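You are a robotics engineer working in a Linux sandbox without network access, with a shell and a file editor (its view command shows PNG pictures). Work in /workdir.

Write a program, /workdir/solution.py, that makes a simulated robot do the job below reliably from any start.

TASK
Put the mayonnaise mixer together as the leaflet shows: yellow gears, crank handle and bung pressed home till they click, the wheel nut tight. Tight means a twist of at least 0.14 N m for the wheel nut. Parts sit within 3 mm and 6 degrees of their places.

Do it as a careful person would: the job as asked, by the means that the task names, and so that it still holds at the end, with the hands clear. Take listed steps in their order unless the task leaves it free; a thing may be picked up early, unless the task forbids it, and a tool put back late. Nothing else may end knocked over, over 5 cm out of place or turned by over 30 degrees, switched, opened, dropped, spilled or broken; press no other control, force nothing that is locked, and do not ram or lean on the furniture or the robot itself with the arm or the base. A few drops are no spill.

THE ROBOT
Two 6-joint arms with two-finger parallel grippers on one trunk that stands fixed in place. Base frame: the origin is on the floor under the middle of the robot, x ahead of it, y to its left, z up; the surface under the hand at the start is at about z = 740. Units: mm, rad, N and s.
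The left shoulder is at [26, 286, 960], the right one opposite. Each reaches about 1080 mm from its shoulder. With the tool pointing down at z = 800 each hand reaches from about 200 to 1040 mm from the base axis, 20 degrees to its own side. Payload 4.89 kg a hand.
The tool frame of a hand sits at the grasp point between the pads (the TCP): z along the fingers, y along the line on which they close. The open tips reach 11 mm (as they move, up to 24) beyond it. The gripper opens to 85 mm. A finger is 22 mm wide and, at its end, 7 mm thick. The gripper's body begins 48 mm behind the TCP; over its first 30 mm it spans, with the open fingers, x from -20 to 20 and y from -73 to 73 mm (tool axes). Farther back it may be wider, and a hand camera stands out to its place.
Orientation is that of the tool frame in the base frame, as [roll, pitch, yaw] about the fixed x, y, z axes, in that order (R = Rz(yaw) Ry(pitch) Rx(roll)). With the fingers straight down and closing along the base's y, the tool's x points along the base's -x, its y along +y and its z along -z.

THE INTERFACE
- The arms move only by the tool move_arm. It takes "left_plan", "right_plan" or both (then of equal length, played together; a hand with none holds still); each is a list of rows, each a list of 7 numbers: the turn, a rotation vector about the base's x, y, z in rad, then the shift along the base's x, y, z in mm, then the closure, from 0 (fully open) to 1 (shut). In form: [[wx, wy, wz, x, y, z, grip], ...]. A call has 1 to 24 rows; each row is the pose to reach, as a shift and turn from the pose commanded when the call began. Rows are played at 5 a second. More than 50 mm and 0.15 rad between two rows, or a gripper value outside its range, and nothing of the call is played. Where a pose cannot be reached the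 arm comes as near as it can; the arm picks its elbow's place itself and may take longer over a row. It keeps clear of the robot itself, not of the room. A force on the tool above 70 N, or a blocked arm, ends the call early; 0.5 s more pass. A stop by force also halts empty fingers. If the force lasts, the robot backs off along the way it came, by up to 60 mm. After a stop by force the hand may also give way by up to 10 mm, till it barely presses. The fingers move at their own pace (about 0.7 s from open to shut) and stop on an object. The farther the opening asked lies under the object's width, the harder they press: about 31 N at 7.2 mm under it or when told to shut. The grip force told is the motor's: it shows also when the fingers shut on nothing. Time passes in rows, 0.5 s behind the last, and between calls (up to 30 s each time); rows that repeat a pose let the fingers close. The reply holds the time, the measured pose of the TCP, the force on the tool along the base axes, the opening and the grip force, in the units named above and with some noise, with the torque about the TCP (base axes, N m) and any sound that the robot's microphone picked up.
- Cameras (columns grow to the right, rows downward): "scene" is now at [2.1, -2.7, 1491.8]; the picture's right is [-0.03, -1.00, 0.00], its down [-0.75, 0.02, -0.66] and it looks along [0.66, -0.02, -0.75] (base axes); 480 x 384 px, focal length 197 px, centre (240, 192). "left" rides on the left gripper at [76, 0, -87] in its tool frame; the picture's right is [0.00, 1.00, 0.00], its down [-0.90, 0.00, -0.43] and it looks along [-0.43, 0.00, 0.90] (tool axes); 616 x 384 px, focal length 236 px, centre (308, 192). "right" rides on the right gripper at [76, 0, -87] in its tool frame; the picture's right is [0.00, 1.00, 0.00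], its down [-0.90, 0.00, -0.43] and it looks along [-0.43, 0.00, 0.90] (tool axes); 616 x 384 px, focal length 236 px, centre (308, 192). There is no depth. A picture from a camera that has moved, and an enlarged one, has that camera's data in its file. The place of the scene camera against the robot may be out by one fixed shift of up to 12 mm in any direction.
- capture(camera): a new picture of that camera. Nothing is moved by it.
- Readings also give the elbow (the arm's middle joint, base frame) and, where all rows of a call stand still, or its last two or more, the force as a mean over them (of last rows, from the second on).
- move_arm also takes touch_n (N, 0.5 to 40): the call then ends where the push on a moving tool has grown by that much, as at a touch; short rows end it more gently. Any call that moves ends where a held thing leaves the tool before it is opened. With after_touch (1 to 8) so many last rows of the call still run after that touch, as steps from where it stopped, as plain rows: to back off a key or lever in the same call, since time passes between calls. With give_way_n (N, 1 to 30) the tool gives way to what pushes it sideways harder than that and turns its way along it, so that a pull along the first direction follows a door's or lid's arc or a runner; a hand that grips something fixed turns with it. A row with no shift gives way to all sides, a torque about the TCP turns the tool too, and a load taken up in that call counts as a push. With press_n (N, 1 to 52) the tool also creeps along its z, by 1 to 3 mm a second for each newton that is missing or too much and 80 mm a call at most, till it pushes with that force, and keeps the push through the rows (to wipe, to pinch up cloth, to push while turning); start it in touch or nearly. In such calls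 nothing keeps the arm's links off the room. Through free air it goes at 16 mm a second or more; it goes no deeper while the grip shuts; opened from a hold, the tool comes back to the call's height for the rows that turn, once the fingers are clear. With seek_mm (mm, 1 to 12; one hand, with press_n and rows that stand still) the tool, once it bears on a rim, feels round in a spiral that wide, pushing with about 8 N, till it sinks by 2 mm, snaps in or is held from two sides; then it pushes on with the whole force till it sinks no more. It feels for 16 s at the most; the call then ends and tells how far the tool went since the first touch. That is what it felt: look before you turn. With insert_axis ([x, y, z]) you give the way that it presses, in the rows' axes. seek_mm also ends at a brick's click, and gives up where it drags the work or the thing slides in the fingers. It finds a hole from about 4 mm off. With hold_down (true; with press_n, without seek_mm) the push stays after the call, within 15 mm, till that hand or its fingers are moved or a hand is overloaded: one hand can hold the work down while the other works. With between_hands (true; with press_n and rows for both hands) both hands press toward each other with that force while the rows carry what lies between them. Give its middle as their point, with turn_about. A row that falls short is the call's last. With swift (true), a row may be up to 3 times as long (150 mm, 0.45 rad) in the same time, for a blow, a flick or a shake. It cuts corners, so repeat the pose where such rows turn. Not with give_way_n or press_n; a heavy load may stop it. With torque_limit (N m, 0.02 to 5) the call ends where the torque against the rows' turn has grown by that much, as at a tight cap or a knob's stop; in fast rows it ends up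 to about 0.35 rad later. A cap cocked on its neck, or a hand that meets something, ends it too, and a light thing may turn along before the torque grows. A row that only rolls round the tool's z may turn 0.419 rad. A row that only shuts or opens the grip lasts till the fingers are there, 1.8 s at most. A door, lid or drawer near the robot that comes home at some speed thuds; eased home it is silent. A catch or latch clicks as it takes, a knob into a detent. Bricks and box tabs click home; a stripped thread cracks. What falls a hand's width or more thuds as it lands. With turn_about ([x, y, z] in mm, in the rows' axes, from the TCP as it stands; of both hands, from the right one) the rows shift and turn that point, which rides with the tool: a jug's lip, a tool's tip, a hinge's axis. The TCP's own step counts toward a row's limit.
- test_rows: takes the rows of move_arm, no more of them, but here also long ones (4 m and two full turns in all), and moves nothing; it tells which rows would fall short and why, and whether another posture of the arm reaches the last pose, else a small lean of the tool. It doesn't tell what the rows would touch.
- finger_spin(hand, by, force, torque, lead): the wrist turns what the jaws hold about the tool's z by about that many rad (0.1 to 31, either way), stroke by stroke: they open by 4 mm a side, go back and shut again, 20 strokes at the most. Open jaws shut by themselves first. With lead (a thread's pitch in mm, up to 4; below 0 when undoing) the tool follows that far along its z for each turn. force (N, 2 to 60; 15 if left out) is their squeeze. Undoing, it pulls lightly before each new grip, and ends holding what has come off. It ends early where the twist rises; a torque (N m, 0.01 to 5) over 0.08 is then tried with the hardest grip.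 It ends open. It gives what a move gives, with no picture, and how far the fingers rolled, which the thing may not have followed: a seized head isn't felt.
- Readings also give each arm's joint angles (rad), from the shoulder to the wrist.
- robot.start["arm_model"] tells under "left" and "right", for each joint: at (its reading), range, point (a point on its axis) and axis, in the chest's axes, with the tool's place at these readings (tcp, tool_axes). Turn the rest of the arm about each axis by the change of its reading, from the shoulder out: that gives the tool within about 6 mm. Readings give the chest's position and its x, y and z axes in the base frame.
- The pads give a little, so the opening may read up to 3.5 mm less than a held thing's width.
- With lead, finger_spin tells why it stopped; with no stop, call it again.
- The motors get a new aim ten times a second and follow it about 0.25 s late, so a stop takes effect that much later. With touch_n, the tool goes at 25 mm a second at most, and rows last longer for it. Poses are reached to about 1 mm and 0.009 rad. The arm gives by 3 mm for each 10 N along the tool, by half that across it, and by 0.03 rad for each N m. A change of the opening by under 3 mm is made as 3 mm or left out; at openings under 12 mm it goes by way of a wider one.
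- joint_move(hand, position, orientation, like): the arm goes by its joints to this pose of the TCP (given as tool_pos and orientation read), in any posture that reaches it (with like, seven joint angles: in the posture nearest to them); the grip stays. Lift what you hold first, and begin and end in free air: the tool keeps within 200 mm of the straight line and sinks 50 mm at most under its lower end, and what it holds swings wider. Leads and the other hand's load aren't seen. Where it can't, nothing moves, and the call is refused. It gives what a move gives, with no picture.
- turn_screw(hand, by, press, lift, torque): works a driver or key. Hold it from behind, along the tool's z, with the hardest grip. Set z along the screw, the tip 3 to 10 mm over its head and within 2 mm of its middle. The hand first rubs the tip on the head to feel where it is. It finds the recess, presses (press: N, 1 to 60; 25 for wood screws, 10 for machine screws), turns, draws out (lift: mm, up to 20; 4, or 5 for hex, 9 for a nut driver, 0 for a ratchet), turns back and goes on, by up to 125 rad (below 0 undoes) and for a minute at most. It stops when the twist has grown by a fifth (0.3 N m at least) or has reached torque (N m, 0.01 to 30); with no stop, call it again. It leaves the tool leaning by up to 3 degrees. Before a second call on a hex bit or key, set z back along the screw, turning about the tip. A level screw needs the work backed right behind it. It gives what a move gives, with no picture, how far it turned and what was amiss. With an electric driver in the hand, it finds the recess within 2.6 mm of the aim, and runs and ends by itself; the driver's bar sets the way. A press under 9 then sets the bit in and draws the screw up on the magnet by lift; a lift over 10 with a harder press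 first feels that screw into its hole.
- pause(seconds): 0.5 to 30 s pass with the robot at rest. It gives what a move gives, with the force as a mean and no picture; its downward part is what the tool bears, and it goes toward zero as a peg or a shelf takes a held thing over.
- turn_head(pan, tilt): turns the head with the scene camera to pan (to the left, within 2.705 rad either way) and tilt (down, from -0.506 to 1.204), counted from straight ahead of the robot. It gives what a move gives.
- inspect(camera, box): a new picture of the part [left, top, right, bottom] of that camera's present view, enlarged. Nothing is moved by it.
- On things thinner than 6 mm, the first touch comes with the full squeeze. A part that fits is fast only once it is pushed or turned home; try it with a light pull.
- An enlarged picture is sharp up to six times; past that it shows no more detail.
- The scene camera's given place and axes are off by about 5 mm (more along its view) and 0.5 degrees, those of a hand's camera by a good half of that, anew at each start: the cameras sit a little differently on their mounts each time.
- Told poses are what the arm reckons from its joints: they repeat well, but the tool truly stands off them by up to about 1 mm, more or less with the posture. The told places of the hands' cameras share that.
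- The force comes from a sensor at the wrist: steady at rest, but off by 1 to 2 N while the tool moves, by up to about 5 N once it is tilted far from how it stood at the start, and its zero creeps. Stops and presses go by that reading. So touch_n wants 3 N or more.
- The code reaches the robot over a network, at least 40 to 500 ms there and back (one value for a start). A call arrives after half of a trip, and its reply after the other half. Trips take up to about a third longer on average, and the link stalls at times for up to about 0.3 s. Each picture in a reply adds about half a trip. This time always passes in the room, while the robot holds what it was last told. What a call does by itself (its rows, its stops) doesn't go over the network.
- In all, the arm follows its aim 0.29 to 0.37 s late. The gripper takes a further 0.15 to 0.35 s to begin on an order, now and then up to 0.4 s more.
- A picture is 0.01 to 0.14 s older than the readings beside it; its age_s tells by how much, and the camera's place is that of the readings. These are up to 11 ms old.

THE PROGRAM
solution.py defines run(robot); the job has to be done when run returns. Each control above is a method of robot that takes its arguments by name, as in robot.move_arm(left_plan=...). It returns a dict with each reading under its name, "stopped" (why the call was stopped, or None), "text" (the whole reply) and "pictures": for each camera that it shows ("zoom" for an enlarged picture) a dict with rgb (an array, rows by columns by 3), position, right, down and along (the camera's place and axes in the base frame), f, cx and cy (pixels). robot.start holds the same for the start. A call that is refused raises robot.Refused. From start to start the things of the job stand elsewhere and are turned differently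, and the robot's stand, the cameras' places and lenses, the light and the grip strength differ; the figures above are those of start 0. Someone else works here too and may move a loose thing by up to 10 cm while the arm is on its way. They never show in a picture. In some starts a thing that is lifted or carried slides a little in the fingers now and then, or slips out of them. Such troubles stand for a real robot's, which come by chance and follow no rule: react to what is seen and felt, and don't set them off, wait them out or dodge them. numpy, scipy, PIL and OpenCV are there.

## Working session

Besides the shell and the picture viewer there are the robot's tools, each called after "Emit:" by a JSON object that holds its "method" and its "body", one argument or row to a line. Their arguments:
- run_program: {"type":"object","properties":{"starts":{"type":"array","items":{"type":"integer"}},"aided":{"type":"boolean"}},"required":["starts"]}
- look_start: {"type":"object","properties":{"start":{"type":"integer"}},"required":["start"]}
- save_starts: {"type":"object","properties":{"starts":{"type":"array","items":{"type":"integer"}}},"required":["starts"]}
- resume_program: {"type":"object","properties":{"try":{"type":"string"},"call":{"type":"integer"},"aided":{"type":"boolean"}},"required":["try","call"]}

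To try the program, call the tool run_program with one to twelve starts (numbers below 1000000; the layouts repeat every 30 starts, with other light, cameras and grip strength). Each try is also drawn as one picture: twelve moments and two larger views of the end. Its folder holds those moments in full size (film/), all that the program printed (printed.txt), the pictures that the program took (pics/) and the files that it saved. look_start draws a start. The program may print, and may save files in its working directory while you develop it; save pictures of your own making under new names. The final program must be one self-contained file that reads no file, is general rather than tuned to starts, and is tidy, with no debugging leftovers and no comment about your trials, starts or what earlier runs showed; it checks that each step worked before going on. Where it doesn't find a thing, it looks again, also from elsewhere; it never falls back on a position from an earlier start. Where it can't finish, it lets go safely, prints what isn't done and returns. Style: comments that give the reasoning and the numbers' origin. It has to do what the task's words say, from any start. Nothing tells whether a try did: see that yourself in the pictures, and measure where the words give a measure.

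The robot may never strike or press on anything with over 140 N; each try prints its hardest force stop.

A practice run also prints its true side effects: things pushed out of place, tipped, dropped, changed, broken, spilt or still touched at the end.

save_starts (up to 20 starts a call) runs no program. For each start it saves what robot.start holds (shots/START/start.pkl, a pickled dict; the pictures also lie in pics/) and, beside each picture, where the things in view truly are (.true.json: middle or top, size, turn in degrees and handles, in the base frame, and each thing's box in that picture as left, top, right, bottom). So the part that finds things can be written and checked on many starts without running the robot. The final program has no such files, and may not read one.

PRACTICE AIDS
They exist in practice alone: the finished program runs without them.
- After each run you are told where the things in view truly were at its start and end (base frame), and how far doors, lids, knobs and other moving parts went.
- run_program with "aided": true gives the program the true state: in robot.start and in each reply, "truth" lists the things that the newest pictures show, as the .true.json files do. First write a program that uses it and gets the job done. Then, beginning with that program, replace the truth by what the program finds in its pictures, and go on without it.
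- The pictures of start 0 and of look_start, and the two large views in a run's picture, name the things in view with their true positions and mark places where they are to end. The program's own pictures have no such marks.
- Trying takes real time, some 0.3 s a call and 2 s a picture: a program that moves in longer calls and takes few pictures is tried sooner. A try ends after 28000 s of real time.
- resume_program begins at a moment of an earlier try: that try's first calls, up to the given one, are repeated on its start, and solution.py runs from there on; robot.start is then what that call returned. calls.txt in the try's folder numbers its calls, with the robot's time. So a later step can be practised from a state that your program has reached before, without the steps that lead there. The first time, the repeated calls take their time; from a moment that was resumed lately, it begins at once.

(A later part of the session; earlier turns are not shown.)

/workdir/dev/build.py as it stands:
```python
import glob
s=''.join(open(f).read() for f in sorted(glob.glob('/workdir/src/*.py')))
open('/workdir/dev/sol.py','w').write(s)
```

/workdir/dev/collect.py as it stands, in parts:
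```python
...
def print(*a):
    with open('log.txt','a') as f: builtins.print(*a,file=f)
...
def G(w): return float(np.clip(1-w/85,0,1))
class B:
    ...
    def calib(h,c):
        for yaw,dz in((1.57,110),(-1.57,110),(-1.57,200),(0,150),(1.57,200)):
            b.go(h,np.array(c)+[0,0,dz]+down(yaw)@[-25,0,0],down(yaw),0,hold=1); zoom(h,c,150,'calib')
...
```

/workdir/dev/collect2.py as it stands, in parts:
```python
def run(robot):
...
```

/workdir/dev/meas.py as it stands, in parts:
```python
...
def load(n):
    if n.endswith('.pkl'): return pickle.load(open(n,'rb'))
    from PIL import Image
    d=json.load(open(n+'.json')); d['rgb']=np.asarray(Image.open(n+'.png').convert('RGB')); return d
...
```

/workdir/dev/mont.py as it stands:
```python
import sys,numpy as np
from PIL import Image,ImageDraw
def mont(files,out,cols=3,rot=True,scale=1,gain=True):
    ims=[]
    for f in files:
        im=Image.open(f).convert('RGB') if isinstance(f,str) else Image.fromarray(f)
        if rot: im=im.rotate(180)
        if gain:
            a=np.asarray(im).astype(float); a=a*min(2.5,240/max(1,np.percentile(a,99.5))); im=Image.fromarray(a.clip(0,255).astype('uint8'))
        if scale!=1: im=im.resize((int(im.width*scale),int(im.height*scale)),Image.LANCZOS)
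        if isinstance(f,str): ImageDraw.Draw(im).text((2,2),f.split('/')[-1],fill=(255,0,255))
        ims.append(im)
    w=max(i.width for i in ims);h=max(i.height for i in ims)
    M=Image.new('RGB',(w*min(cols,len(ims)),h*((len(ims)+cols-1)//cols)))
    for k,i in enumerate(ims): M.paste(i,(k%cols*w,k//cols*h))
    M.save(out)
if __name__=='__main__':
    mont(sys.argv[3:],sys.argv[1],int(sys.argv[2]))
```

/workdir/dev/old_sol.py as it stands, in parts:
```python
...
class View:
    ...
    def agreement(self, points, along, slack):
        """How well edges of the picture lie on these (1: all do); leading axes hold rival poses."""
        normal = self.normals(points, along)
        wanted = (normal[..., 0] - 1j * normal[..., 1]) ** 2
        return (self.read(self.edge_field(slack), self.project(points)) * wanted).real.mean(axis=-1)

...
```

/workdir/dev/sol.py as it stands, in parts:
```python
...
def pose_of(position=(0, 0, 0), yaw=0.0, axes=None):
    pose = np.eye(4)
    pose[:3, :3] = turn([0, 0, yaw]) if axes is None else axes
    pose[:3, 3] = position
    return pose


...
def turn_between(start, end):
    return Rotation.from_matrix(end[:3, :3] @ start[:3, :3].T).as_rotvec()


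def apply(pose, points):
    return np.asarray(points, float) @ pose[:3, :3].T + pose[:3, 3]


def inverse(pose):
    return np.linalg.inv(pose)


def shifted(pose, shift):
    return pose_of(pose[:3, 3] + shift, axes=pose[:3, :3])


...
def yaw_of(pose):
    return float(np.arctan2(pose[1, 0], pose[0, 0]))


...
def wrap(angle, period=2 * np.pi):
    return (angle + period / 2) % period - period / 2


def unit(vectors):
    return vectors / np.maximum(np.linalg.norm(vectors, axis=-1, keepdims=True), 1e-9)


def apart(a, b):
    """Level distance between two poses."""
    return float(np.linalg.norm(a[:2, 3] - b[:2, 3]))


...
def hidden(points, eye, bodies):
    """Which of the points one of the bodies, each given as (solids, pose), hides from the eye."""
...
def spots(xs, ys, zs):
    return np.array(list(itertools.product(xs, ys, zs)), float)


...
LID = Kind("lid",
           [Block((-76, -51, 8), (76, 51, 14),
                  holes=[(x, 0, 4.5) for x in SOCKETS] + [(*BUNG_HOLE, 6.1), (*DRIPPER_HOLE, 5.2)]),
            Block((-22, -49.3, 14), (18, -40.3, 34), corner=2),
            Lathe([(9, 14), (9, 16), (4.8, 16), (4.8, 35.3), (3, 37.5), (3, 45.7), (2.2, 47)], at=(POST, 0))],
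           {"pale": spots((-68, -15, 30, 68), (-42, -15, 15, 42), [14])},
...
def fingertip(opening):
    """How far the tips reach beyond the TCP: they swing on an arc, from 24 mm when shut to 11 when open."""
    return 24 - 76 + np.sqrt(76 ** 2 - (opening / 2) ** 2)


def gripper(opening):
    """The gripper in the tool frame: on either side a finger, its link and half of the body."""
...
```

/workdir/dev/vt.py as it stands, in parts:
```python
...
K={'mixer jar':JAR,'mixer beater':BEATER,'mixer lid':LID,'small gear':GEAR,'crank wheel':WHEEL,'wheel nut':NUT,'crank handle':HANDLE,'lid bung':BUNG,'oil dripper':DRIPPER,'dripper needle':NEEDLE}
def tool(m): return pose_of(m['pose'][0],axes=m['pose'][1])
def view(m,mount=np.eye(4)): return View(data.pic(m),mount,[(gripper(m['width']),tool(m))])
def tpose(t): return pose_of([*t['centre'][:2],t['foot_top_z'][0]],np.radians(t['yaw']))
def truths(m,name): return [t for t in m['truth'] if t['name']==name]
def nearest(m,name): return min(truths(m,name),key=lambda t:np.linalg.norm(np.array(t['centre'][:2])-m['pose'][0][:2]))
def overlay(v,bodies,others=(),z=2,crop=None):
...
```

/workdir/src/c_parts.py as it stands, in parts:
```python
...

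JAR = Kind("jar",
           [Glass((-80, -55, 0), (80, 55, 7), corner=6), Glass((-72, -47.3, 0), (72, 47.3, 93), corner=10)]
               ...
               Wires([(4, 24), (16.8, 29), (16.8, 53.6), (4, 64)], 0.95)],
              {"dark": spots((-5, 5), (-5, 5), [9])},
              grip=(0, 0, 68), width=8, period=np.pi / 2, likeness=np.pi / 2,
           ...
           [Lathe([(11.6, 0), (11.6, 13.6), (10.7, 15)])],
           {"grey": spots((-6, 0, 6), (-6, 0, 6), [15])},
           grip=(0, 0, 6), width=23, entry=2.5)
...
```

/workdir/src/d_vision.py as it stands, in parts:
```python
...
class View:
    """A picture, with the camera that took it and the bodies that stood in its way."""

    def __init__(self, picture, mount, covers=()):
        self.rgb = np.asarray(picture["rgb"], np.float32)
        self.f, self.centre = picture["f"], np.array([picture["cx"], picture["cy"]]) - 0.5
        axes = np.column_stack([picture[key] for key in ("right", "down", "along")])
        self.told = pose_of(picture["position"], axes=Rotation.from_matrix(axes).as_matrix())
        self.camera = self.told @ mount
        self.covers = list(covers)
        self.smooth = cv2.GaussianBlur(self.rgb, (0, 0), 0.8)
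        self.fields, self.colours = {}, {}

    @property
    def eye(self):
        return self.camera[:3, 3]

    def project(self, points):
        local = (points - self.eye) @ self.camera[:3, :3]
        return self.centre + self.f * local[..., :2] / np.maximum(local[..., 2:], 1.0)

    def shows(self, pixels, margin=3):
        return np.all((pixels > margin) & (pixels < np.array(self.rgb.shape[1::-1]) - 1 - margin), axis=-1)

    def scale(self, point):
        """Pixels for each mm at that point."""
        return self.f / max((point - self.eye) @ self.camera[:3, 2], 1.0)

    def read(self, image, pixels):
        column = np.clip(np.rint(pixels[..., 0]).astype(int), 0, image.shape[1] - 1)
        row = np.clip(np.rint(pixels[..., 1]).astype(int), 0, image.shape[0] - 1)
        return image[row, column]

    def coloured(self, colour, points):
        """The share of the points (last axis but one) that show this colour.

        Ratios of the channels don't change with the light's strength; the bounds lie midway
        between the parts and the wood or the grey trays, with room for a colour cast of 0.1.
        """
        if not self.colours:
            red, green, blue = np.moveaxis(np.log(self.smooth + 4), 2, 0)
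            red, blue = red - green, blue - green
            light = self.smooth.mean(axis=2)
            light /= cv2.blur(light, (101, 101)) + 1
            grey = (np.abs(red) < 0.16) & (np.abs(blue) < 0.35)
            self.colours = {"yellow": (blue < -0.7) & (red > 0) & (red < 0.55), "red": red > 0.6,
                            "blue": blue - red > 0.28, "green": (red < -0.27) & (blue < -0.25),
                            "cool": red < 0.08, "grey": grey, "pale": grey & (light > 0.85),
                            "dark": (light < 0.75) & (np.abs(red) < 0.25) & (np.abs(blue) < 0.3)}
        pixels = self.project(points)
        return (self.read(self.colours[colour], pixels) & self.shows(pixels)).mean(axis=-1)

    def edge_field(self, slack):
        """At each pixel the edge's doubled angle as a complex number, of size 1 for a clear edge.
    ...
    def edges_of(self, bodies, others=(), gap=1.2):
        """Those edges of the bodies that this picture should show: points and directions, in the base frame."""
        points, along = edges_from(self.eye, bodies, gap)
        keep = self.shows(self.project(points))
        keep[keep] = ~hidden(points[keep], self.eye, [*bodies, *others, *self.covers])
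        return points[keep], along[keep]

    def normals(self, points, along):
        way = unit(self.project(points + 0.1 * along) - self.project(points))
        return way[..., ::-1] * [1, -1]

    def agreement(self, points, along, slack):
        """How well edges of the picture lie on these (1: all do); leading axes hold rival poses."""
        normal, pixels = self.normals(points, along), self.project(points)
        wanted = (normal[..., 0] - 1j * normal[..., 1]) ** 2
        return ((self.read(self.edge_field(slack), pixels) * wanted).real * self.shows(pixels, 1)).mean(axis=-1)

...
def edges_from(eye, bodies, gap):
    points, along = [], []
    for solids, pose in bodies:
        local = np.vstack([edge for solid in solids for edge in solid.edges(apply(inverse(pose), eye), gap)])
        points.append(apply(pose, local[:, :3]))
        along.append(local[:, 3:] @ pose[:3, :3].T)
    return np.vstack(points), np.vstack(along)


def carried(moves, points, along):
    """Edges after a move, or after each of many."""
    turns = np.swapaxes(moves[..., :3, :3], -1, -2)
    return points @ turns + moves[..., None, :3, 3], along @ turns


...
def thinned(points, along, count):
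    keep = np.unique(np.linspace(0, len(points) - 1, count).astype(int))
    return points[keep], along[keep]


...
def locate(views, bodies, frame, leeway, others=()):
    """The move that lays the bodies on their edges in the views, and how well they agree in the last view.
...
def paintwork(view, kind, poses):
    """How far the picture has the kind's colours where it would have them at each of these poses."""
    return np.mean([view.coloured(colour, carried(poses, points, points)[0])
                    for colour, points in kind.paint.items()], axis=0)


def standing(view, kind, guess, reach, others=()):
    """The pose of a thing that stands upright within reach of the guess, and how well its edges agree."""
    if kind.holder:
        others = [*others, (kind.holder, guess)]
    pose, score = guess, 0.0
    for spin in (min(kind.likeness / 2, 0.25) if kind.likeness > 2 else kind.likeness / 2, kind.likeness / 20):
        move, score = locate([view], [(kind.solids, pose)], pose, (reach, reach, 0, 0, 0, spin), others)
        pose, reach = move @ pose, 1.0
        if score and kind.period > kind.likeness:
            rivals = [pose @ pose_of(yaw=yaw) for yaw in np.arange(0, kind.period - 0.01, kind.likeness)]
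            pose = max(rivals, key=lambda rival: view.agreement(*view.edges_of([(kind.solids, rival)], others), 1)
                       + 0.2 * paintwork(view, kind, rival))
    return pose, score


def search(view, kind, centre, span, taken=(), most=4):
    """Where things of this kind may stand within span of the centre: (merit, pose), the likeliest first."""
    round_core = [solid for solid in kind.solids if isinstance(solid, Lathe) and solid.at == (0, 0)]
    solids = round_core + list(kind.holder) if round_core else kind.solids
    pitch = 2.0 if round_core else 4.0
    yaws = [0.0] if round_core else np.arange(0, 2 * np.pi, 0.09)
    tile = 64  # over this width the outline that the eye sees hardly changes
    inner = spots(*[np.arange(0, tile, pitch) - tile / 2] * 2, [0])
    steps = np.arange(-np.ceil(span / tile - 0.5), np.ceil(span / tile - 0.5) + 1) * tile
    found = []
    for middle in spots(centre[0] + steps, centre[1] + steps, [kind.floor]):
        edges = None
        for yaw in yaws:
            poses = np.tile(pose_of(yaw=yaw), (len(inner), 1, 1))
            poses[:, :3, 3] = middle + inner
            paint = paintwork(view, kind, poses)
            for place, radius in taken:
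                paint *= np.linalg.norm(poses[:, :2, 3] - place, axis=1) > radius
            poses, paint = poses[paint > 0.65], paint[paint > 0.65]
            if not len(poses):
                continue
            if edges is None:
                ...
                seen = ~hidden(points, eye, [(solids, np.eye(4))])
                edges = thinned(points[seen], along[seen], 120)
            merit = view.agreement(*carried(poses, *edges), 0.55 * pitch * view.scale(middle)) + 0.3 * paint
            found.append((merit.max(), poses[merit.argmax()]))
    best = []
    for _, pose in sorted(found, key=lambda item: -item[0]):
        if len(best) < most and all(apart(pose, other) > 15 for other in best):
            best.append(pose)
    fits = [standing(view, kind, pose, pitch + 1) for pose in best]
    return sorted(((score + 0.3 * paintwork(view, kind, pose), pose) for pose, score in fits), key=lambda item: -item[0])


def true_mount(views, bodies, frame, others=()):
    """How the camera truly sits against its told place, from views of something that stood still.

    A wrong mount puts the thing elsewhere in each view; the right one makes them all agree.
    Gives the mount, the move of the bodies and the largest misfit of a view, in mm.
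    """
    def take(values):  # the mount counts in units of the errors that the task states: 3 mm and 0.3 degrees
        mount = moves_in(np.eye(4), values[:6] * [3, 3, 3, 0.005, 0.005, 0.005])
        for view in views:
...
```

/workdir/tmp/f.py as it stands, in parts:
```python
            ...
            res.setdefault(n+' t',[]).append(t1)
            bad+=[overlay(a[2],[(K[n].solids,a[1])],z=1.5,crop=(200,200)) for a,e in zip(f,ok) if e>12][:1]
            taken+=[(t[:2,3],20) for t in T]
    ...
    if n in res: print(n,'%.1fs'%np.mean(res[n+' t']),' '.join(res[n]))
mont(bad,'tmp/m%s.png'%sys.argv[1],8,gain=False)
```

View /workdir/tmp/m0.png

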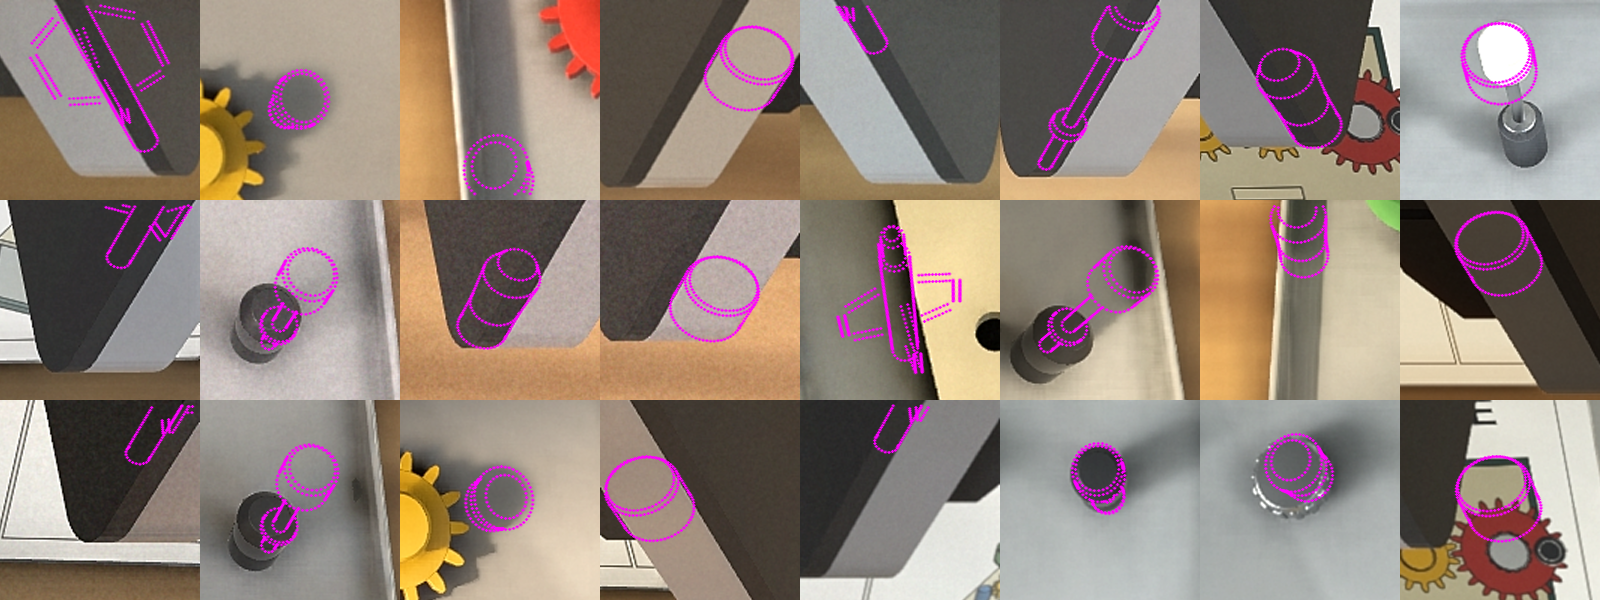

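```bash
cd /workdir && python - <<'E'
s=open('src/d_vision.py').read()
s=s.replace('''    """A picture, with the camera that took it and the bodies that stood in its way."""

    def __init__(self, picture, mount, covers=()):''','''    """A hand camera's picture, with the place of that camera and of its gripper."""

    def __init__(self, picture, mount, tool, opening):''')
s=s.replace('''        self.covers = list(covers)
''','''        self.gripper, self.tips = (gripper(opening), tool), apply(tool, [0, 0, fingertip(opening)])
''')
s=s.replace('''        self.fields, self.colours = {}, {}
''','''        self.fields, self.colours = {}, {}
        self.blind = np.zeros(self.rgb.shape[:2], np.uint8)
        for block in self.gripper[0]:
            corners = spots(*zip(np.maximum(block.low - 2, [-99, -99, -60]), block.high + 2))
            cv2.fillConvexPoly(self.blind, cv2.convexHull(self.project(apply(tool, corners)).astype(np.int32)), 1)
''')
s=s.replace('''    def shows(self, pixels, margin=3):
        return np.all((pixels > margin) & (pixels < np.array(self.rgb.shape[1::-1]) - 1 - margin), axis=-1)
''','''    def shows(self, points):
        """Whether the points lie within the picture and, if they are below the fingertips, not behind the gripper."""
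        pixels = self.project(points)
        within = np.all((pixels > 3) & (pixels < np.array(self.blind.shape[::-1]) - 4), axis=-1)
        return within & ((self.read(self.blind, pixels) == 0) | (points[..., 2] > self.tips[2] - 30))
''')
s=s.replace('''        pixels = self.project(points)
        return (self.read(self.colours[colour], pixels) & self.shows(pixels)).mean(axis=-1)''','''        return (self.read(self.colours[colour], self.project(points)) & self.shows(points)).mean(axis=-1)''')
s=s.replace('''        keep = self.shows(self.project(points))
        keep[keep] = ~hidden(points[keep], self.eye, [*bodies, *others, *self.covers])''','''        keep = self.shows(points)
        keep[keep] = ~hidden(points[keep], self.eye, [self.gripper, *bodies, *others])''')
s=s.replace('''        normal, pixels = self.normals(points, along), self.project(points)
        wanted = (normal[..., 0] - 1j * normal[..., 1]) ** 2
        return ((self.read(self.edge_field(slack), pixels) * wanted).real * self.shows(pixels, 1)).mean(axis=-1)''','''        normal = self.normals(points, along)
        wanted = (normal[..., 0] - 1j * normal[..., 1]) ** 2
        return ((self.read(self.edge_field(slack), self.project(points)) * wanted).real * self.shows(points)).mean(axis=-1)''')
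s=s.replace('''    if kind.holder:
        others = [*others, (kind.holder, guess)]
    pose, score = guess, 0.0
''','''    pose, score, solids = guess, 0.0, [*kind.solids, *kind.holder]
''').replace("locate([view], [(kind.solids, pose)], pose, (reach","locate([view], [(solids, pose)], pose, (reach")
s=s.replace('''    fits = [standing(view, kind, pose, pitch + 1) for pose in best]
    return sorted(((score + 0.3 * paintwork(view, kind, pose), pose) for pose, score in fits), key=lambda item: -item[0])''','''    found = []
    for pose, score in (standing(view, kind, pose, pitch + 1) for pose in best):
        in_sight = view.shows(edges_from(view.eye, [(solids, pose)], 4.0)[0]).mean()
        found.append((score * np.sqrt(in_sight) + 0.3 * paintwork(view, kind, pose), pose))
    return sorted(found, key=lambda item: -item[0])''')
open('src/d_vision.py','w').write(s)
s=open('dev/vt.py').read()
s=s.replace("mount,[(gripper(m['width']),tool(m))])","mount,tool(m),m['width'])")
open('dev/vt.py','w').write(s)
s=open('tmp/f.py').read()
s=s.replace("bad+=[overlay(a[2],[(K[n].solids,a[1])],z=1.5,crop=(200,200)) for a,e in zip(f,ok) if e>12][:1]","if n in('mixer beater','wheel nut'): bad+=[overlay(a[2],[(K[n].solids+list(K[n].holder),a[1])],z=1.5,crop=(200,200)) for a,e in zip(f,ok)][:k+1]").replace(".png'%sys.argv[1],8",".png'%sys.argv[1],5")
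open('tmp/f.py','w').write(s)
E
python tmp/f.py 0 > tmp/o0 & python tmp/f.py 1 > tmp/o1; wait; cat tmp/o0 tmp/o1
```

```text
mixer beater 3.3s 0:0.57,0.46,0.37! 10:0.69,0.44,0.40! 2:0.47,0.47,0.40! 4:0.74,0.61!,0.53! 6:0.59,0.42,0.25! 8:0.68,0.42!,0.39!
wheel nut 1.4s 0:0.89,0.60! 10:0.67,0.66! 2:0.71,0.58! 4:0.69,0.59! 6:0.73,0.61! 8:0.81,0.62!
crank handle 0.7s 0:1.05,0.65! 10:1.05,0.41! 2:1.09,0.24! 4:1.09,0.71! 6:1.01,0.59! 8:1.05,0.64!
dripper needle 1.4s 0:0.97,0.55! 10:1.02,0.53! 2:1.05,0.56! 4:1.04,0.58! 6:1.06,0.52! 8:0.98,0.62!
mixer beater 3.4s 1:0.53,0.40!,0.37! 12:0.52!,0.51!,0.46 3:0.65,0.50,0.39! 5:0.77,0.55!,0.53! 7:0.58,0.39!,0.33! 9:0.67,0.52,0.45!
wheel nut 1.5s 1:0.74!,0.67! 12:0.67,0.63! 3:0.59!,0.58 5:0.84,0.72! 7:0.87,0.71! 9:0.62,0.62!
crank handle 0.7s 1:1.08,0.72! 12:1.05,0.45! 3:1.09,0.35! 5:1.03,0.44! 7:1.14,0.87! 9:1.12,0.38!
dripper needle 1.4s 1:1.05,0.55! 12:1.05,0.50! 3:1.02,0.47! 5:1.02,0.48! 7:1.02,0.71! 9:1.08,0.55!
```

View /workdir/tmp/m1.png

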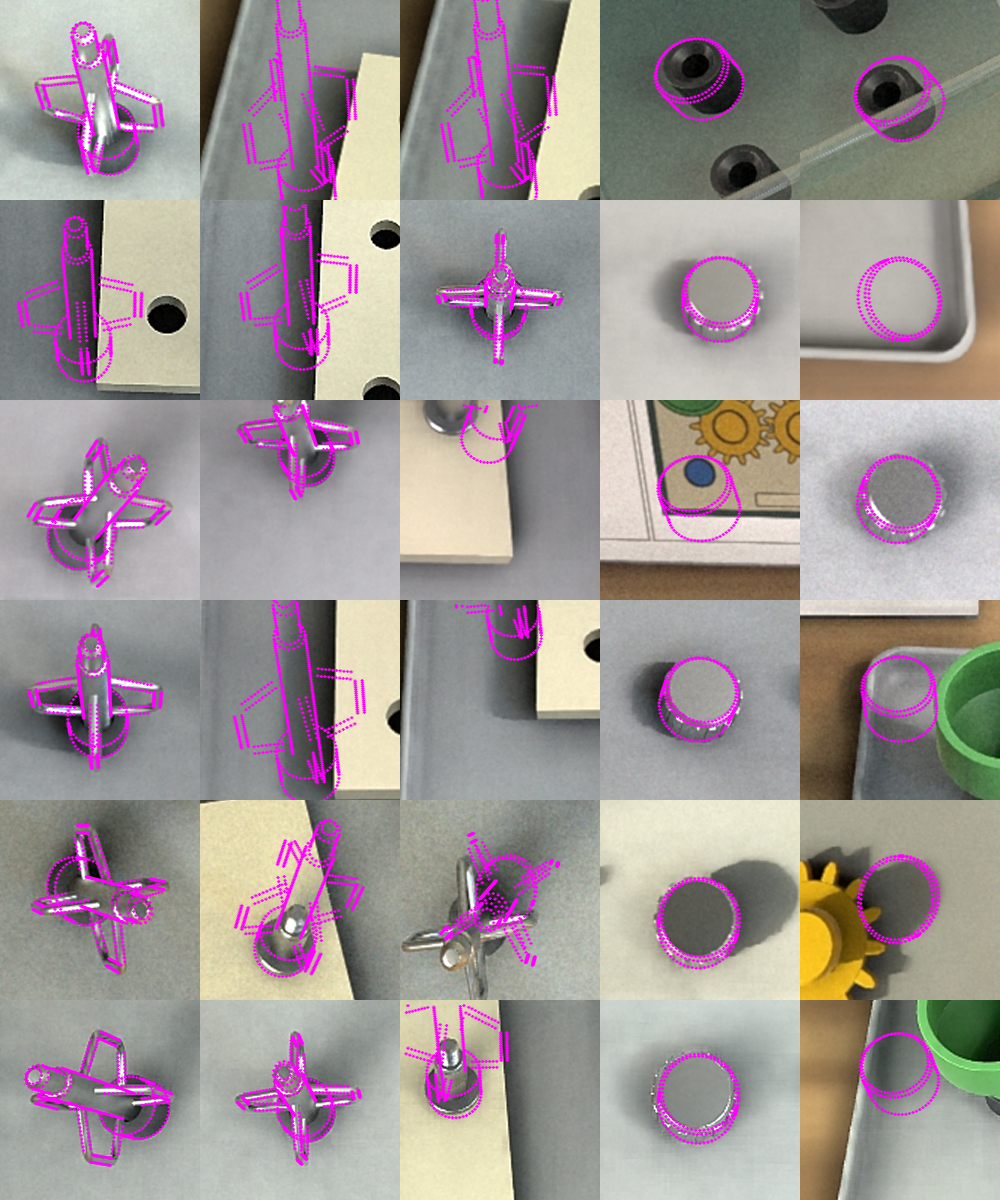

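```bash
cd /workdir && python - <<'E'
s=open('src/d_vision.py').read()
s=s.replace('''            self.colours = {"yellow"''','''            busy = cv2.GaussianBlur(np.abs(self.edge_field(0)) ** 2, (0, 0), 1.2 * self.scale(points.reshape(-1, 3)[0]))
            self.colours = {"busy": busy > 0.12, "bare": (busy < 0.12) & grey,
                            "yellow"''')
s=s.replace('''    points, along = [], []
    for solids, pose in bodies:''','''    """The bodies' edges as points and directions, about `gap` apart as the eye sees them."""
    points, along = [], []
    for solids, pose in bodies:''')
s=s.replace('''    return np.vstack(points), np.vstack(along)
''','''    points, along = np.vstack(points), np.vstack(along)
    seen_length = np.cumsum(np.linalg.norm(np.cross(along, unit(eye - points)), axis=1))
    keep = np.diff(np.floor(seen_length), prepend=-1) > 0
    return points[keep], along[keep]
''')
s=s.replace('''    return np.mean([view.coloured(colour''','''    return np.min([view.coloured(colour''')
a=s.index('def search'); b=s.index('def true_mount')
s=s[:a]+'''def search(view, kind, centre, span, taken=(), most=3):
    """Where things of this kind may stand within span of the centre: (merit, pose), the likeliest first.

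    Places with the wrong colours drop out at once, and so do those taken, given as (middle, radius).
    """
    solids, yaws = [*kind.solids, *kind.holder], [0.0]
    pitch = 4.0 if kind.likeness >= np.pi else 2.0
    if kind.likeness > 1:
        yaws = np.arange(0, kind.period, 0.09 if pitch > 2 else 0.2)
    else:  # fine teeth would want too many turns; the round body alone will do
        solids = [solid for solid in solids if isinstance(solid, Lathe) and solid.at == (0, 0)]
    tile = 64  # over this width the outline that the eye sees hardly changes
    inner = spots(*[np.arange(0, tile, pitch) - tile / 2] * 2, [0])
    steps = np.arange(-np.ceil(span / tile - 0.5), np.ceil(span / tile - 0.5) + 1) * tile
    rough = []
    for middle in spots(centre[0] + steps, centre[1] + steps, [kind.floor]):
        places = middle + inner
        for place, radius in taken:
            places = places[np.linalg.norm(places[:, :2] - place, axis=1) > radius]
        for yaw in yaws if view.shows(places).any() else ():
            poses = np.tile(pose_of(yaw=yaw), (len(places), 1, 1))
            poses[:, :3, 3] = places
            paint = paintwork(view, kind, poses)
            if paint.max() > 0.55:
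                poses, paint, eye = poses[paint > 0.55], paint[paint > 0.55], apply(inverse(pose_of(middle, yaw)), view.eye)
                points, along = thinned(*edges_from(eye, [(solids, np.eye(4))], 2.0), 150)
                seen = ~hidden(points, eye, [(solids, np.eye(4))])
                merit = 0.3 * paint + view.agreement(*carried(poses, points[seen], along[seen]),
                                                     0.55 * pitch * view.scale(middle))
                rough.append((merit.max(), poses[merit.argmax()]))
    found = []
    for _, guess in distinct(rough)[:most]:
        pose, score = standing(view, kind, guess, pitch + 1)
        in_sight = view.shows(edges_from(view.eye, [(solids, pose)], 4.0)[0]).mean()
        found.append((score * np.sqrt(in_sight) + 0.3 * paintwork(view, kind, pose), pose))
    return distinct(found)


def distinct(finds):
    """Of finds (merit, pose) the best at each place, in order of merit."""
    kept = []
    for merit, pose in sorted(finds, key=lambda find: -find[0]):
        if all(apart(pose, other) > 15 for _, other in kept):
            kept.append((merit, pose))
    return kept


'''+s[b:]
open('src/d_vision.py','w').write(s)
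s=open('src/c_parts.py').read()
s=s.replace('''{"dark": spots((-5, 5), (-5, 5), [9])},''','''{"busy": np.vstack([round_about(16.8, z, 4) for z in (30, 42, 53)] + [[(0, 0, 101)]]), "bare": round_about(40, 20)},''')
s=s.replace('''{"grey": spots((-6, 0, 6), (-6, 0, 6), [15])},''','''{"busy": round_about(11.3, 13), "bare": np.vstack([round_about(21, 7), round_about(4, 15, 4)])},''')
s=s.replace('''JAR = Kind''','''def round_about(radius, z, count=12):
    return np.array([(radius * np.cos(a), radius * np.sin(a), z) for a in np.arange(count) * 2 * np.pi / count])


JAR = Kind''')
open('src/c_parts.py','w').write(s)
E
python tmp/f.py 0 > tmp/o0 & python tmp/f.py 1 > tmp/o1; wait; cat tmp/o0 tmp/o1
```

```text
mixer beater 6.8s 0:0.75,0.74,0.38! 10:0.69,0.65,0.41! 2:0.73,0.67,0.36! 4:0.89,0.75,0.41! 6:0.73,0.70,0.40! 8:0.85,0.71,0.38!
wheel nut 0.9s 0:0.74,0.49! 10:0.58!,0.55 2:0.61,0.54! 4:0.58,0.46! 6:0.69,0.46! 8:0.69,0.48!
crank handle 0.6s 0:1.07,0.59! 10:1.06,0.37! 2:1.08,0.26! 4:1.09,0.58! 6:1.05,0.61! 8:1.03,0.60!
dripper needle 0.9s 0:0.96,0.53! 10:1.01,0.43! 2:1.04,0.53! 4:1.03,0.59! 6:1.05,0.53! 8:0.99,0.68!
mixer beater 6.6s 1:0.76,0.76,0.38! 12:0.77,0.75,0.42! 3:0.68,0.63,0.38! 5:0.70,0.66,0.36! 7:0.74,0.67,0.37! 9:0.85,0.74,0.37!
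wheel nut 0.9s 1:0.62!,0.57! 12:0.63,0.39! 3:0.53,0.43! 5:0.77,0.50! 7:0.82,0.60! 9:0.53,0.49!
crank handle 0.6s 1:1.05,0.72! 12:1.07,0.41! 3:1.06,0.37! 5:1.04,0.45! 7:1.13,0.79! 9:1.11,0.32!
dripper needle 0.9s 1:1.05,0.50! 12:1.04,0.51! 3:1.03,0.45! 5:1.02,0.47! 7:1.05,0.67! 9:1.07,0.50!
```

```bash
cd /workdir && cat > tmp/g.py <<'E'
import sys;sys.path.insert(0,'dev')
from vt import *
C=pickle.load(open('tmp/calib.pkl','rb')); rng=np.random.default_rng(0)
names=list(K)[1:][int(sys.argv[1])::2]
for n in names:
    k=K[n]; S={'hover':[],'pre':[]}; F=[]; D=[]; tm=[]; E=[]
    for d in data.RUNS:
        last=None
        for m in data.run(d):
            tag=m['tag'].split(' ')[0]
            if m['tag'] in('hover '+n,'pre '+n) and truths(m,n):
                p0=tpose(nearest(m,n)); v=view(m,C[d,m['hand']])
                if apart(p0,tool(m))>50 or (n!='mixer lid' and apart(p0,tool(m))>5): continue
                r=8 if tag=='hover' else 3
                g=shifted(p0,[*rng.uniform(-r*.7,r*.7,2),0])@pose_of(yaw=rng.uniform(-3,3) if 0<k.likeness<2 else rng.uniform(-.05,.05))
                t0=time.time(); p,s=standing(v,k,g,r); tm.append(time.time()-t0); S[tag].append((s,paintwork(v,k,p)))
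                ye=np.degrees(wrap(yaw_of(p)-yaw_of(p0),k.period or 1e-9))
                if apart(p,p0)>2.2 or abs(ye)>2.5: print('  BAD',d[-7:],m['tag'],(p-p0)[:2,3],round(ye,1),round(s,2))
                if tag=='hover':
                    last=p; F.append(standing(v,k,shifted(p0,[0,25 if n!='crank wheel' else 35,0]),r)[1])
                elif last is not None: D.append(inverse(tool(m))[:2,:3]@(p-last)[:3,3])
    D=np.array(D); print('%-14s'%n,*['%s s %.2f-%.2f-%.2f p>%.2f'%(t,*np.percentile(np.array(a)[:,0],[0,50,100]),np.array(a)[:,1].min()) for t,a in S.items()],'false %.2f'%max(F),'pre-hover',D.mean(0),D.std(0),'%.1fs'%np.mean(tm),flush=True)
E
python tmp/g.py 0 > tmp/o0 & python tmp/g.py 1 > tmp/o1; wait; cat tmp/o0 tmp/o1
```

```text
mixer beater   hover s 0.46-0.52-0.61 p>0.67 pre s 0.59-0.64-0.68 p>0.58 false 0.14 pre-hover [ 0.36 -0.06] [0.23 0.28] 0.3s
small gear     hover s 0.70-0.72-0.75 p>1.00 pre s 0.65-0.69-0.75 p>0.89 false 0.10 pre-hover [ 0.05 -0.01] [0.24 0.27] 0.2s
wheel nut      hover s 0.38-0.45-0.57 p>0.81 pre s 0.62-0.74-0.78 p>0.62 false 0.09 pre-hover [ 0.2  -0.12] [0.41 0.43] 0.1s
lid bung       hover s 0.86-0.88-0.91 p>1.00 pre s 0.85-0.87-0.91 p>1.00 false 0.22 pre-hover [-0.11 -0.05] [0.2  0.17] 0.1s
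dripper needle hover s 0.71-0.76-0.81 p>0.25 pre s 0.73-0.76-0.79 p>0.50 false 0.12 pre-hover [-0.03 -0.02] [0.3  0.15] 0.1s
mixer lid      hover s 0.75-0.91-0.96 p>0.88 pre s 0.71-0.83-0.99 p>0.31 false 0.49 pre-hover [0.5  0.67] [ 1.54 22.13] 0.3s
crank wheel    hover s 0.69-0.72-0.73 p>0.83 pre s 0.61-0.72-0.76 p>0.33 false 0.11 pre-hover [ 0.12 -0.01] [0.29 0.27] 1.0s
crank handle   hover s 0.76-0.82-0.85 p>0.83 pre s 0.75-0.80-0.84 p>0.17 false 0.24 pre-hover [0.1  0.05] [0.26 0.25] 0.1s
oil dripper    hover s 0.89-0.91-0.97 p>1.00 pre s 0.82-0.87-0.91 p>0.89 false 0.21 pre-hover [-0.04 -0.01] [0.22 0.12] 0.1s
```

```bash
cd /workdir && cat > tmp/h.py <<'E'
import sys;sys.path.insert(0,'dev')
from vt import *
C=pickle.load(open('tmp/calib.pkl','rb'))
names=list(K)[1:][int(sys.argv[1])::2]
def rel(t,a,b):
    # shift of foot in tool axes, turn in tool axes (deg)
    return np.concatenate([(b-a)[:3,3],np.degrees(turn_between(a,b))])
for n in names:
    k=K[n]; D0=[];D1=[];SC=[];G=[]
    for d in data.RUNS:
        for m in data.run(d):
            tag=m['tag'].split(' ')[0]
            if m['tag'] not in [t+' '+n for t in('pre','gripped','lifted','over')] or not truths(m,n): continue
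            v=view(m,C[d,m['hand']]); T=tool(m); tr=nearest(m,n)
            if tag=='pre': p,_=standing(v,k,tpose(tr),3); continue
            fr=T@pose_of([0,0,fingertip(m['width'])-8])
            if tag=='gripped':
                mv,s=locate([v],[(k.solids,p)],fr,(1.5,2.5,.2,.02,.02,.1 if k.period else 0),[(k.holder,p)] if k.holder else [])
                ref=inverse(T)@mv@p; G.append(rel(T,inverse(T)@p,ref)); c0=inverse(T)[:3,:3]@(np.array(tr['centre'])-T[:3,3]); continue
            g=T@ref; w=.03 if k.period else 0
            m0,s0=locate([v],[(k.solids,g)],fr,(1,1,.2,.02,.01,w))
            m1,s1=locate([v],[(k.solids,g)],fr,(5,1,13,.06 if k is LID else .02,.2,w))
            a,b=rel(T,ref,inverse(T)@m0@g),rel(T,ref,inverse(T)@m1@g)
            c=inverse(T)[:3,:3]@(np.array(tr['centre'])-T[:3,3])-c0
            if np.abs(b[:3]).max()>1.5 or abs(c[2])>1.7 or tr['tilt']>1: print('  ',d[-7:],m['tag'],'H0',a[[0,1]],'%.2f'%s0,'H1',b,'%.2f'%s1,'truth',c,tr['tilt'])
            else: D0.append(a); D1.append(b); SC.append((s0,s1))
    print(n,'grip',np.mean(G,0)[:2],np.std(G,0)[:2],'\n  H0',np.mean(D0,0),np.std(D0,0),'\n  H1',np.mean(D1,0),np.std(D1,0),'s',np.min(SC,0),np.mean(SC,0),'ds max %.2f'%np.max(np.diff(SC)),flush=True)
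E
python tmp/h.py 0 > tmp/o0 & python tmp/h.py 1 > tmp/o1; wait; cat tmp/o0 tmp/o1 | tr -s ' '
```

```text
 _start1 lifted mixer beater H0 [-0.19 0.14] 0.64 H1 [ 0.12 0.13 -1.8 -0.21 -0.58 -0.35] 0.64 truth [ 0.14 0.33 -0.1 ] 1
 _start2 lifted mixer beater H0 [0.11 0.08] 0.66 H1 [ 1.66 0.09 -0.83 -0.03 0.47 0.47] 0.67 truth [ 0.85 -0.09 -0.31] 0
 _start3 over mixer beater H0 [ 0.2 -0.03] 0.51 H1 [-1.51 0.17 0.14 0.15 -0.68 -0.25] 0.56 truth [-1.14 -0.35 0.1 ] 0
 _start4 lifted mixer beater H0 [-0.32 0.09] 0.72 H1 [-0.35 0.07 1.52 -0.1 0.72 0.27] 0.71 truth [-0.36 -0.03 -0.5 ] 0
 _start8 lifted mixer beater H0 [-0.04 -0.29] 0.37 H1 [-0.03 -0.32 9.61 0.14 -0.68 0.74] 0.61 truth [ 0.08 -1.17 10. ] 1
 _start8 over mixer beater H0 [ 0.16 -0.63] 0.35 H1 [-0.38 -0.64 9.32 0.46 -0.85 0.53] 0.57 truth [-0.66 -0.9 10.2 ] 0
 start12 over mixer beater H0 [-0.03 0.53] 0.61 H1 [-1.57 0.57 0.56 -0.17 -0.24 -0.42] 0.66 truth [ 0.04 -0.41 -1.3 ] 0
 start13 over mixer beater H0 [-0.18 0.23] 0.67 H1 [ 0.72 0.28 2.21 -0.05 1.66 0.65] 0.69 truth [ 0.68 0.24 -0.5 ] 0
 start30 over mixer beater H0 [-0.17 -0.28] 0.68 H1 [-1.71 -0.19 1.01 0.15 -0.4 -0.52] 0.70 truth [ 0.07 0.07 -0.5 ] 1
 start31 lifted mixer beater H0 [-0.08 -0.58] 0.59 H1 [-0.16 -0.66 -2. 0.28 -0.71 -0.09] 0.62 truth [-0.12 -0.51 -0.8 ] 0
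 start32 lifted mixer beater H0 [0.13 0.19] 0.62 H1 [-0.48 0.16 1.58 -0.03 0.23 0.01] 0.61 truth [ 0.02 -0.1 0.6 ] 0
mixer beater grip [-0.21 0.03] [0.27 0.28] 
 H0 [-0.08 -0.05 -0. 0.02 -0.03 0.07] [0.22 0.27 0.01 0.13 0.1 0.38] 
 H1 [-0.2 -0.05 -0.27 0.02 -0.23 0.1 ] [0.58 0.27 0.76 0.13 0.32 0.37] s [0.58 0.58] [0.67 0.68] ds max 0.03
 _start6 over small gear H0 [-0.76 0.02] 0.47 H1 [-1.63 0.03 0.88 -0.15 -0.43 0.6 ] 0.51 truth [-0.87 0.21 -0.5 ] 0
small gear grip [-0.06 0.04] [0.09 0.47] 
 H0 [-0.16 0.03 0. 0.02 -0. -0.04] [0.23 0.2 0.01 0.05 0.02 0.11] 
 H1 [-0.44 0.02 0.36 0.03 -0.05 -0.06] [0.29 0.21 0.37 0.05 0.15 0.11] s [0.48 0.5 ] [0.7 0.71] ds max 0.04
wheel nut grip [ 0.03 -0.09] [0.06 0.51] 
 H0 [-0.01 0.04 -0. -0.04 -0.02 0. ] [0.26 0.2 0.01 0.06 0.02 0. ] 
 H1 [-0.03 0.04 -0.04 -0.06 -0.3 0. ] [0.33 0.2 0.4 0.06 0.25 0. ] s [0.63 0.63] [0.73 0.73] ds max 0.02
 _start1 lifted lid bung H0 [0.02 0.15] 0.57 H1 [-1.87 0.1 1.6 0.03 -1.43 -0. ] 0.64 truth [ 0.88 -0.12 0.8 ] 0
 _start2 lifted lid bung H0 [-0.14 -0.19] 0.59 H1 [-1.66 -0.19 1.29 0.05 -1.23 0. ] 0.65 truth [ 0.05 -0.03 0.4 ] 0
 _start3 lifted lid bung H0 [-0.02 -0.02] 0.59 H1 [-2.15 -0.16 1.99 0.07 -1.22 0. ] 0.68 truth [-0.3 0.28 0.2 ] 0
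 _start3 over lid bung H0 [-0.16 -0.01] 0.70 H1 [-1.56 -0.07 1.04 0.1 -1.39 0. ] 0.75 truth [-0.84 -0.1 0.6 ] 0
 _start4 lifted lid bung H0 [-0.07 0.21] 0.59 H1 [-0.05 0.24 2.88 0.1 7.11 -0. ] 0.55 truth [ 0.97 0.1 -0.2 ] 0
 _start5 over lid bung H0 [ 0.75 -0.2 ] 0.53 H1 [-0.56 -0.41 1.64 0. -0.6 0. ] 0.63 truth [-0.59 0.43 1.7 ] 0
 _start6 lifted lid bung H0 [-0.26 0.14] 0.56 H1 [-2.02 -0.04 1.62 0.11 -1.12 0. ] 0.59 truth [-0.42 0.23 0.2 ] 0
 _start7 lifted lid bung H0 [-0.06 -0.03] 0.63 H1 [-1.8 0.07 1.56 -0.12 -1.25 -0. ] 0.67 truth [-0.48 -0.08 0.51] 0
 _start7 over lid bung H0 [-0.21 0.23] 0.65 H1 [-1.95 0.2 1.52 -0. -1.42 -0. ] 0.75 truth [-0.52 0.92 0.4 ] 1
 _start8 lifted lid bung H0 [0.1 0.14] 0.63 H1 [-1.81 0.15 1.78 -0.07 -1.27 0. ] 0.70 truth [-0.17 0.7 0.2 ] 0
 _start8 over lid bung H0 [-0.02 0.07] 0.63 H1 [-1.76 -0.09 1.52 0.06 -1.29 0. ] 0.70 truth [-0.02 0.39 0.6 ] 0
 _start9 over lid bung H0 [0.27 0.13] 0.28 H1 [ 0.25 0.48 2.06 -0.04 -0.99 -0. ] 0.76 truth [ 0.39 -0.22 2.4 ] 0
 start10 lifted lid bung H0 [0.12 0.08] 0.61 H1 [-1.58 0.17 1.51 -0.11 -1.19 -0. ] 0.65 truth [-0.8 -0.5 0.6] 0
 start11 lifted lid bung H0 [-0.39 -0.07] 0.60 H1 [-2.3 -0.04 1.77 0.08 -1.11 0. ] 0.66 truth [ 0.17 0.35 -0.5 ] 1
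 start13 lifted lid bung H0 [0.04 0.23] 0.64 H1 [-1.48 0.24 1.58 -0.1 -0.91 -0. ] 0.68 truth [ 0.35 -0.3 0. ] 1
 start14 lifted lid bung H0 [-0.15 0.05] 0.61 H1 [-1.51 0.02 1.4 0.18 -0.76 -0. ] 0.65 truth [-0.7 -0.7 -0.4] 1
 start30 lifted lid bung H0 [-0.39 0.32] 0.64 H1 [-2.06 0.35 1.31 0.07 -1.34 -0. ] 0.69 truth [ 0.25 1. -0.3 ] 0
 start31 lifted lid bung H0 [-0.74 0.16] 0.62 H1 [-2.23 0.27 1.12 0.2 -0.97 0. ] 0.70 truth [-1.04 0.38 -1. ] 1
 start31 over lid bung H0 [-0.31 -0.09] 0.65 H1 [-1.71 -0.07 1.14 -0.03 -1.2 -0. ] 0.71 truth [-0.37 -0.37 -0.9 ] 0
 start32 lifted lid bung H0 [-0.22 0.18] 0.65 H1 [-1.66 0.2 1.36 -0.13 -0.76 0. ] 0.67 truth [-0.65 0.36 0.1 ] 0
lid bung grip [-0.25 0.03] [0.12 0.45] 
 H0 [-0.07 -0.01 0. 0. -0.04 0. ] [0.25 0.18 0.01 0.09 0.02 0. ] 
 H1 [-1.1 0. 0.77 0.01 -1.04 0. ] [0.23 0.23 0.39 0.08 0.3 0. ] s [0.6 0.64] [0.67 0.72] ds max 0.08
 _start3 over dripper needle H0 [0.13 0.17] 0.67 H1 [-0.54 0.14 1.52 0. 0.25 -0. ] 0.69 truth [-0.01 0.54 0.3 ] 0
dripper needle grip [-0.33 0.06] [0.16 0.2 ] 
 H0 [-0.11 -0.05 0. 0.05 -0.07 -0. ] [0.26 0.21 0.01 0.12 0.05 0. ] 
 H1 [-0.46 -0.05 0.47 0.05 -0.09 0. ] [0.33 0.2 0.44 0.13 0.17 0. ] s [0.61 0.61] [0.68 0.69] ds max 0.02
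 _start6 over mixer lid H0 [1.04 0.28] 0.30 H1 [ 0.87 1.11 6.19 -0.82 2.18 0.24] 0.86 truth [-1.77 -0.89 6.42] 3
 start31 over mixer lid H0 [ 0.9 -0.19] 0.68 H1 [0.86 0.07 3.38 0.34 0.94 0.29] 0.94 truth [-0.37 0.45 3.37] 1
mixer lid grip [-0.05 0.09] [0.21 0.48] 
 H0 [ 0. 0.03 0.1 0.02 0. -0. ] [0.38 0.33 0.16 0.23 0.04 0.17] 
 H1 [-0.04 0.06 0.21 -0.11 -0.01 0.01] [0.4 0.4 0.42 0.47 0.19 0.15] s [0.53 0.53] [0.76 0.77] ds max 0.08
crank wheel grip [-0.07 0.08] [0.08 0.48] 
 H0 [-0.08 -0.03 0.02 0.01 -0.02 0.05] [0.28 0.32 0.02 0.1 0.07 0.13] 
 H1 [-0.4 -0.03 0.46 0.03 -0.17 0.03] [0.3 0.32 0.32 0.09 0.19 0.13] s [0.4 0.4] [0.67 0.68] ds max 0.05
crank handle grip [-0.13 -0.06] [0.14 0.6 ] 
 H0 [ 0.03 -0.02 0. 0.04 -0. 0. ] [0.25 0.22 0.01 0.14 0.02 0. ] 
 H1 [-0.16 -0.03 0.35 0.04 0.13 0. ] [0.27 0.22 0.25 0.14 0.14 0. ] s [0.61 0.61] [0.7 0.7] ds max 0.03
 _start8 over oil dripper H0 [0.36 0.15] 0.44 H1 [ 5.45 -0.1 0.6 0.22 6. -0. ] 0.78 truth [1.95 0.12 0.8 ] 6
oil dripper grip [0.01 0.11] [0.24 0.41] 
 H0 [-0.07 0.01 0. 0.01 -0.01 0. ] [0.26 0.22 0.02 0.06 0.04 0. ] 
 H1 [-0.12 0.02 0.08 -0. -0.02 -0. ] [0.27 0.2 0.32 0.06 0.09 0. ] s [0.73 0.73] [0.78 0.79] ds max 0.02
```

```bash
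cd /workdir && cat > tmp/b.py <<'E'
import sys;sys.path.insert(0,'dev')
from vt import *
C=pickle.load(open('tmp/calib.pkl','rb'))
d=data.RUNS[int(sys.argv[1])]; Mx=data.run(d); ims=[]
for n in sys.argv[2:]:
    n=[x for x in K if n in x][0]; k=K[n]
    ms=[m for m in Mx if m['tag'].endswith(n)]
    pre=[m for m in ms if m['tag'].startswith('gripped')][0]; v=view(pre,C[d,pre['hand']]); p,_=standing(v,k,tpose(nearest(pre,n)),2); ref=inverse(tool(pre))@p
    m=[m for m in ms if m['tag'].startswith('over')][0]; v=view(m,C[d,m['hand']])
    ims.append(overlay(v,[(k.solids,tool(m)@ref)],z=2,crop=(500,700)))
mont(ims,'tmp/m.png',3,gain=False)
E
python tmp/b.py 2 bung handle "oil"
```

```text
(no output)
```

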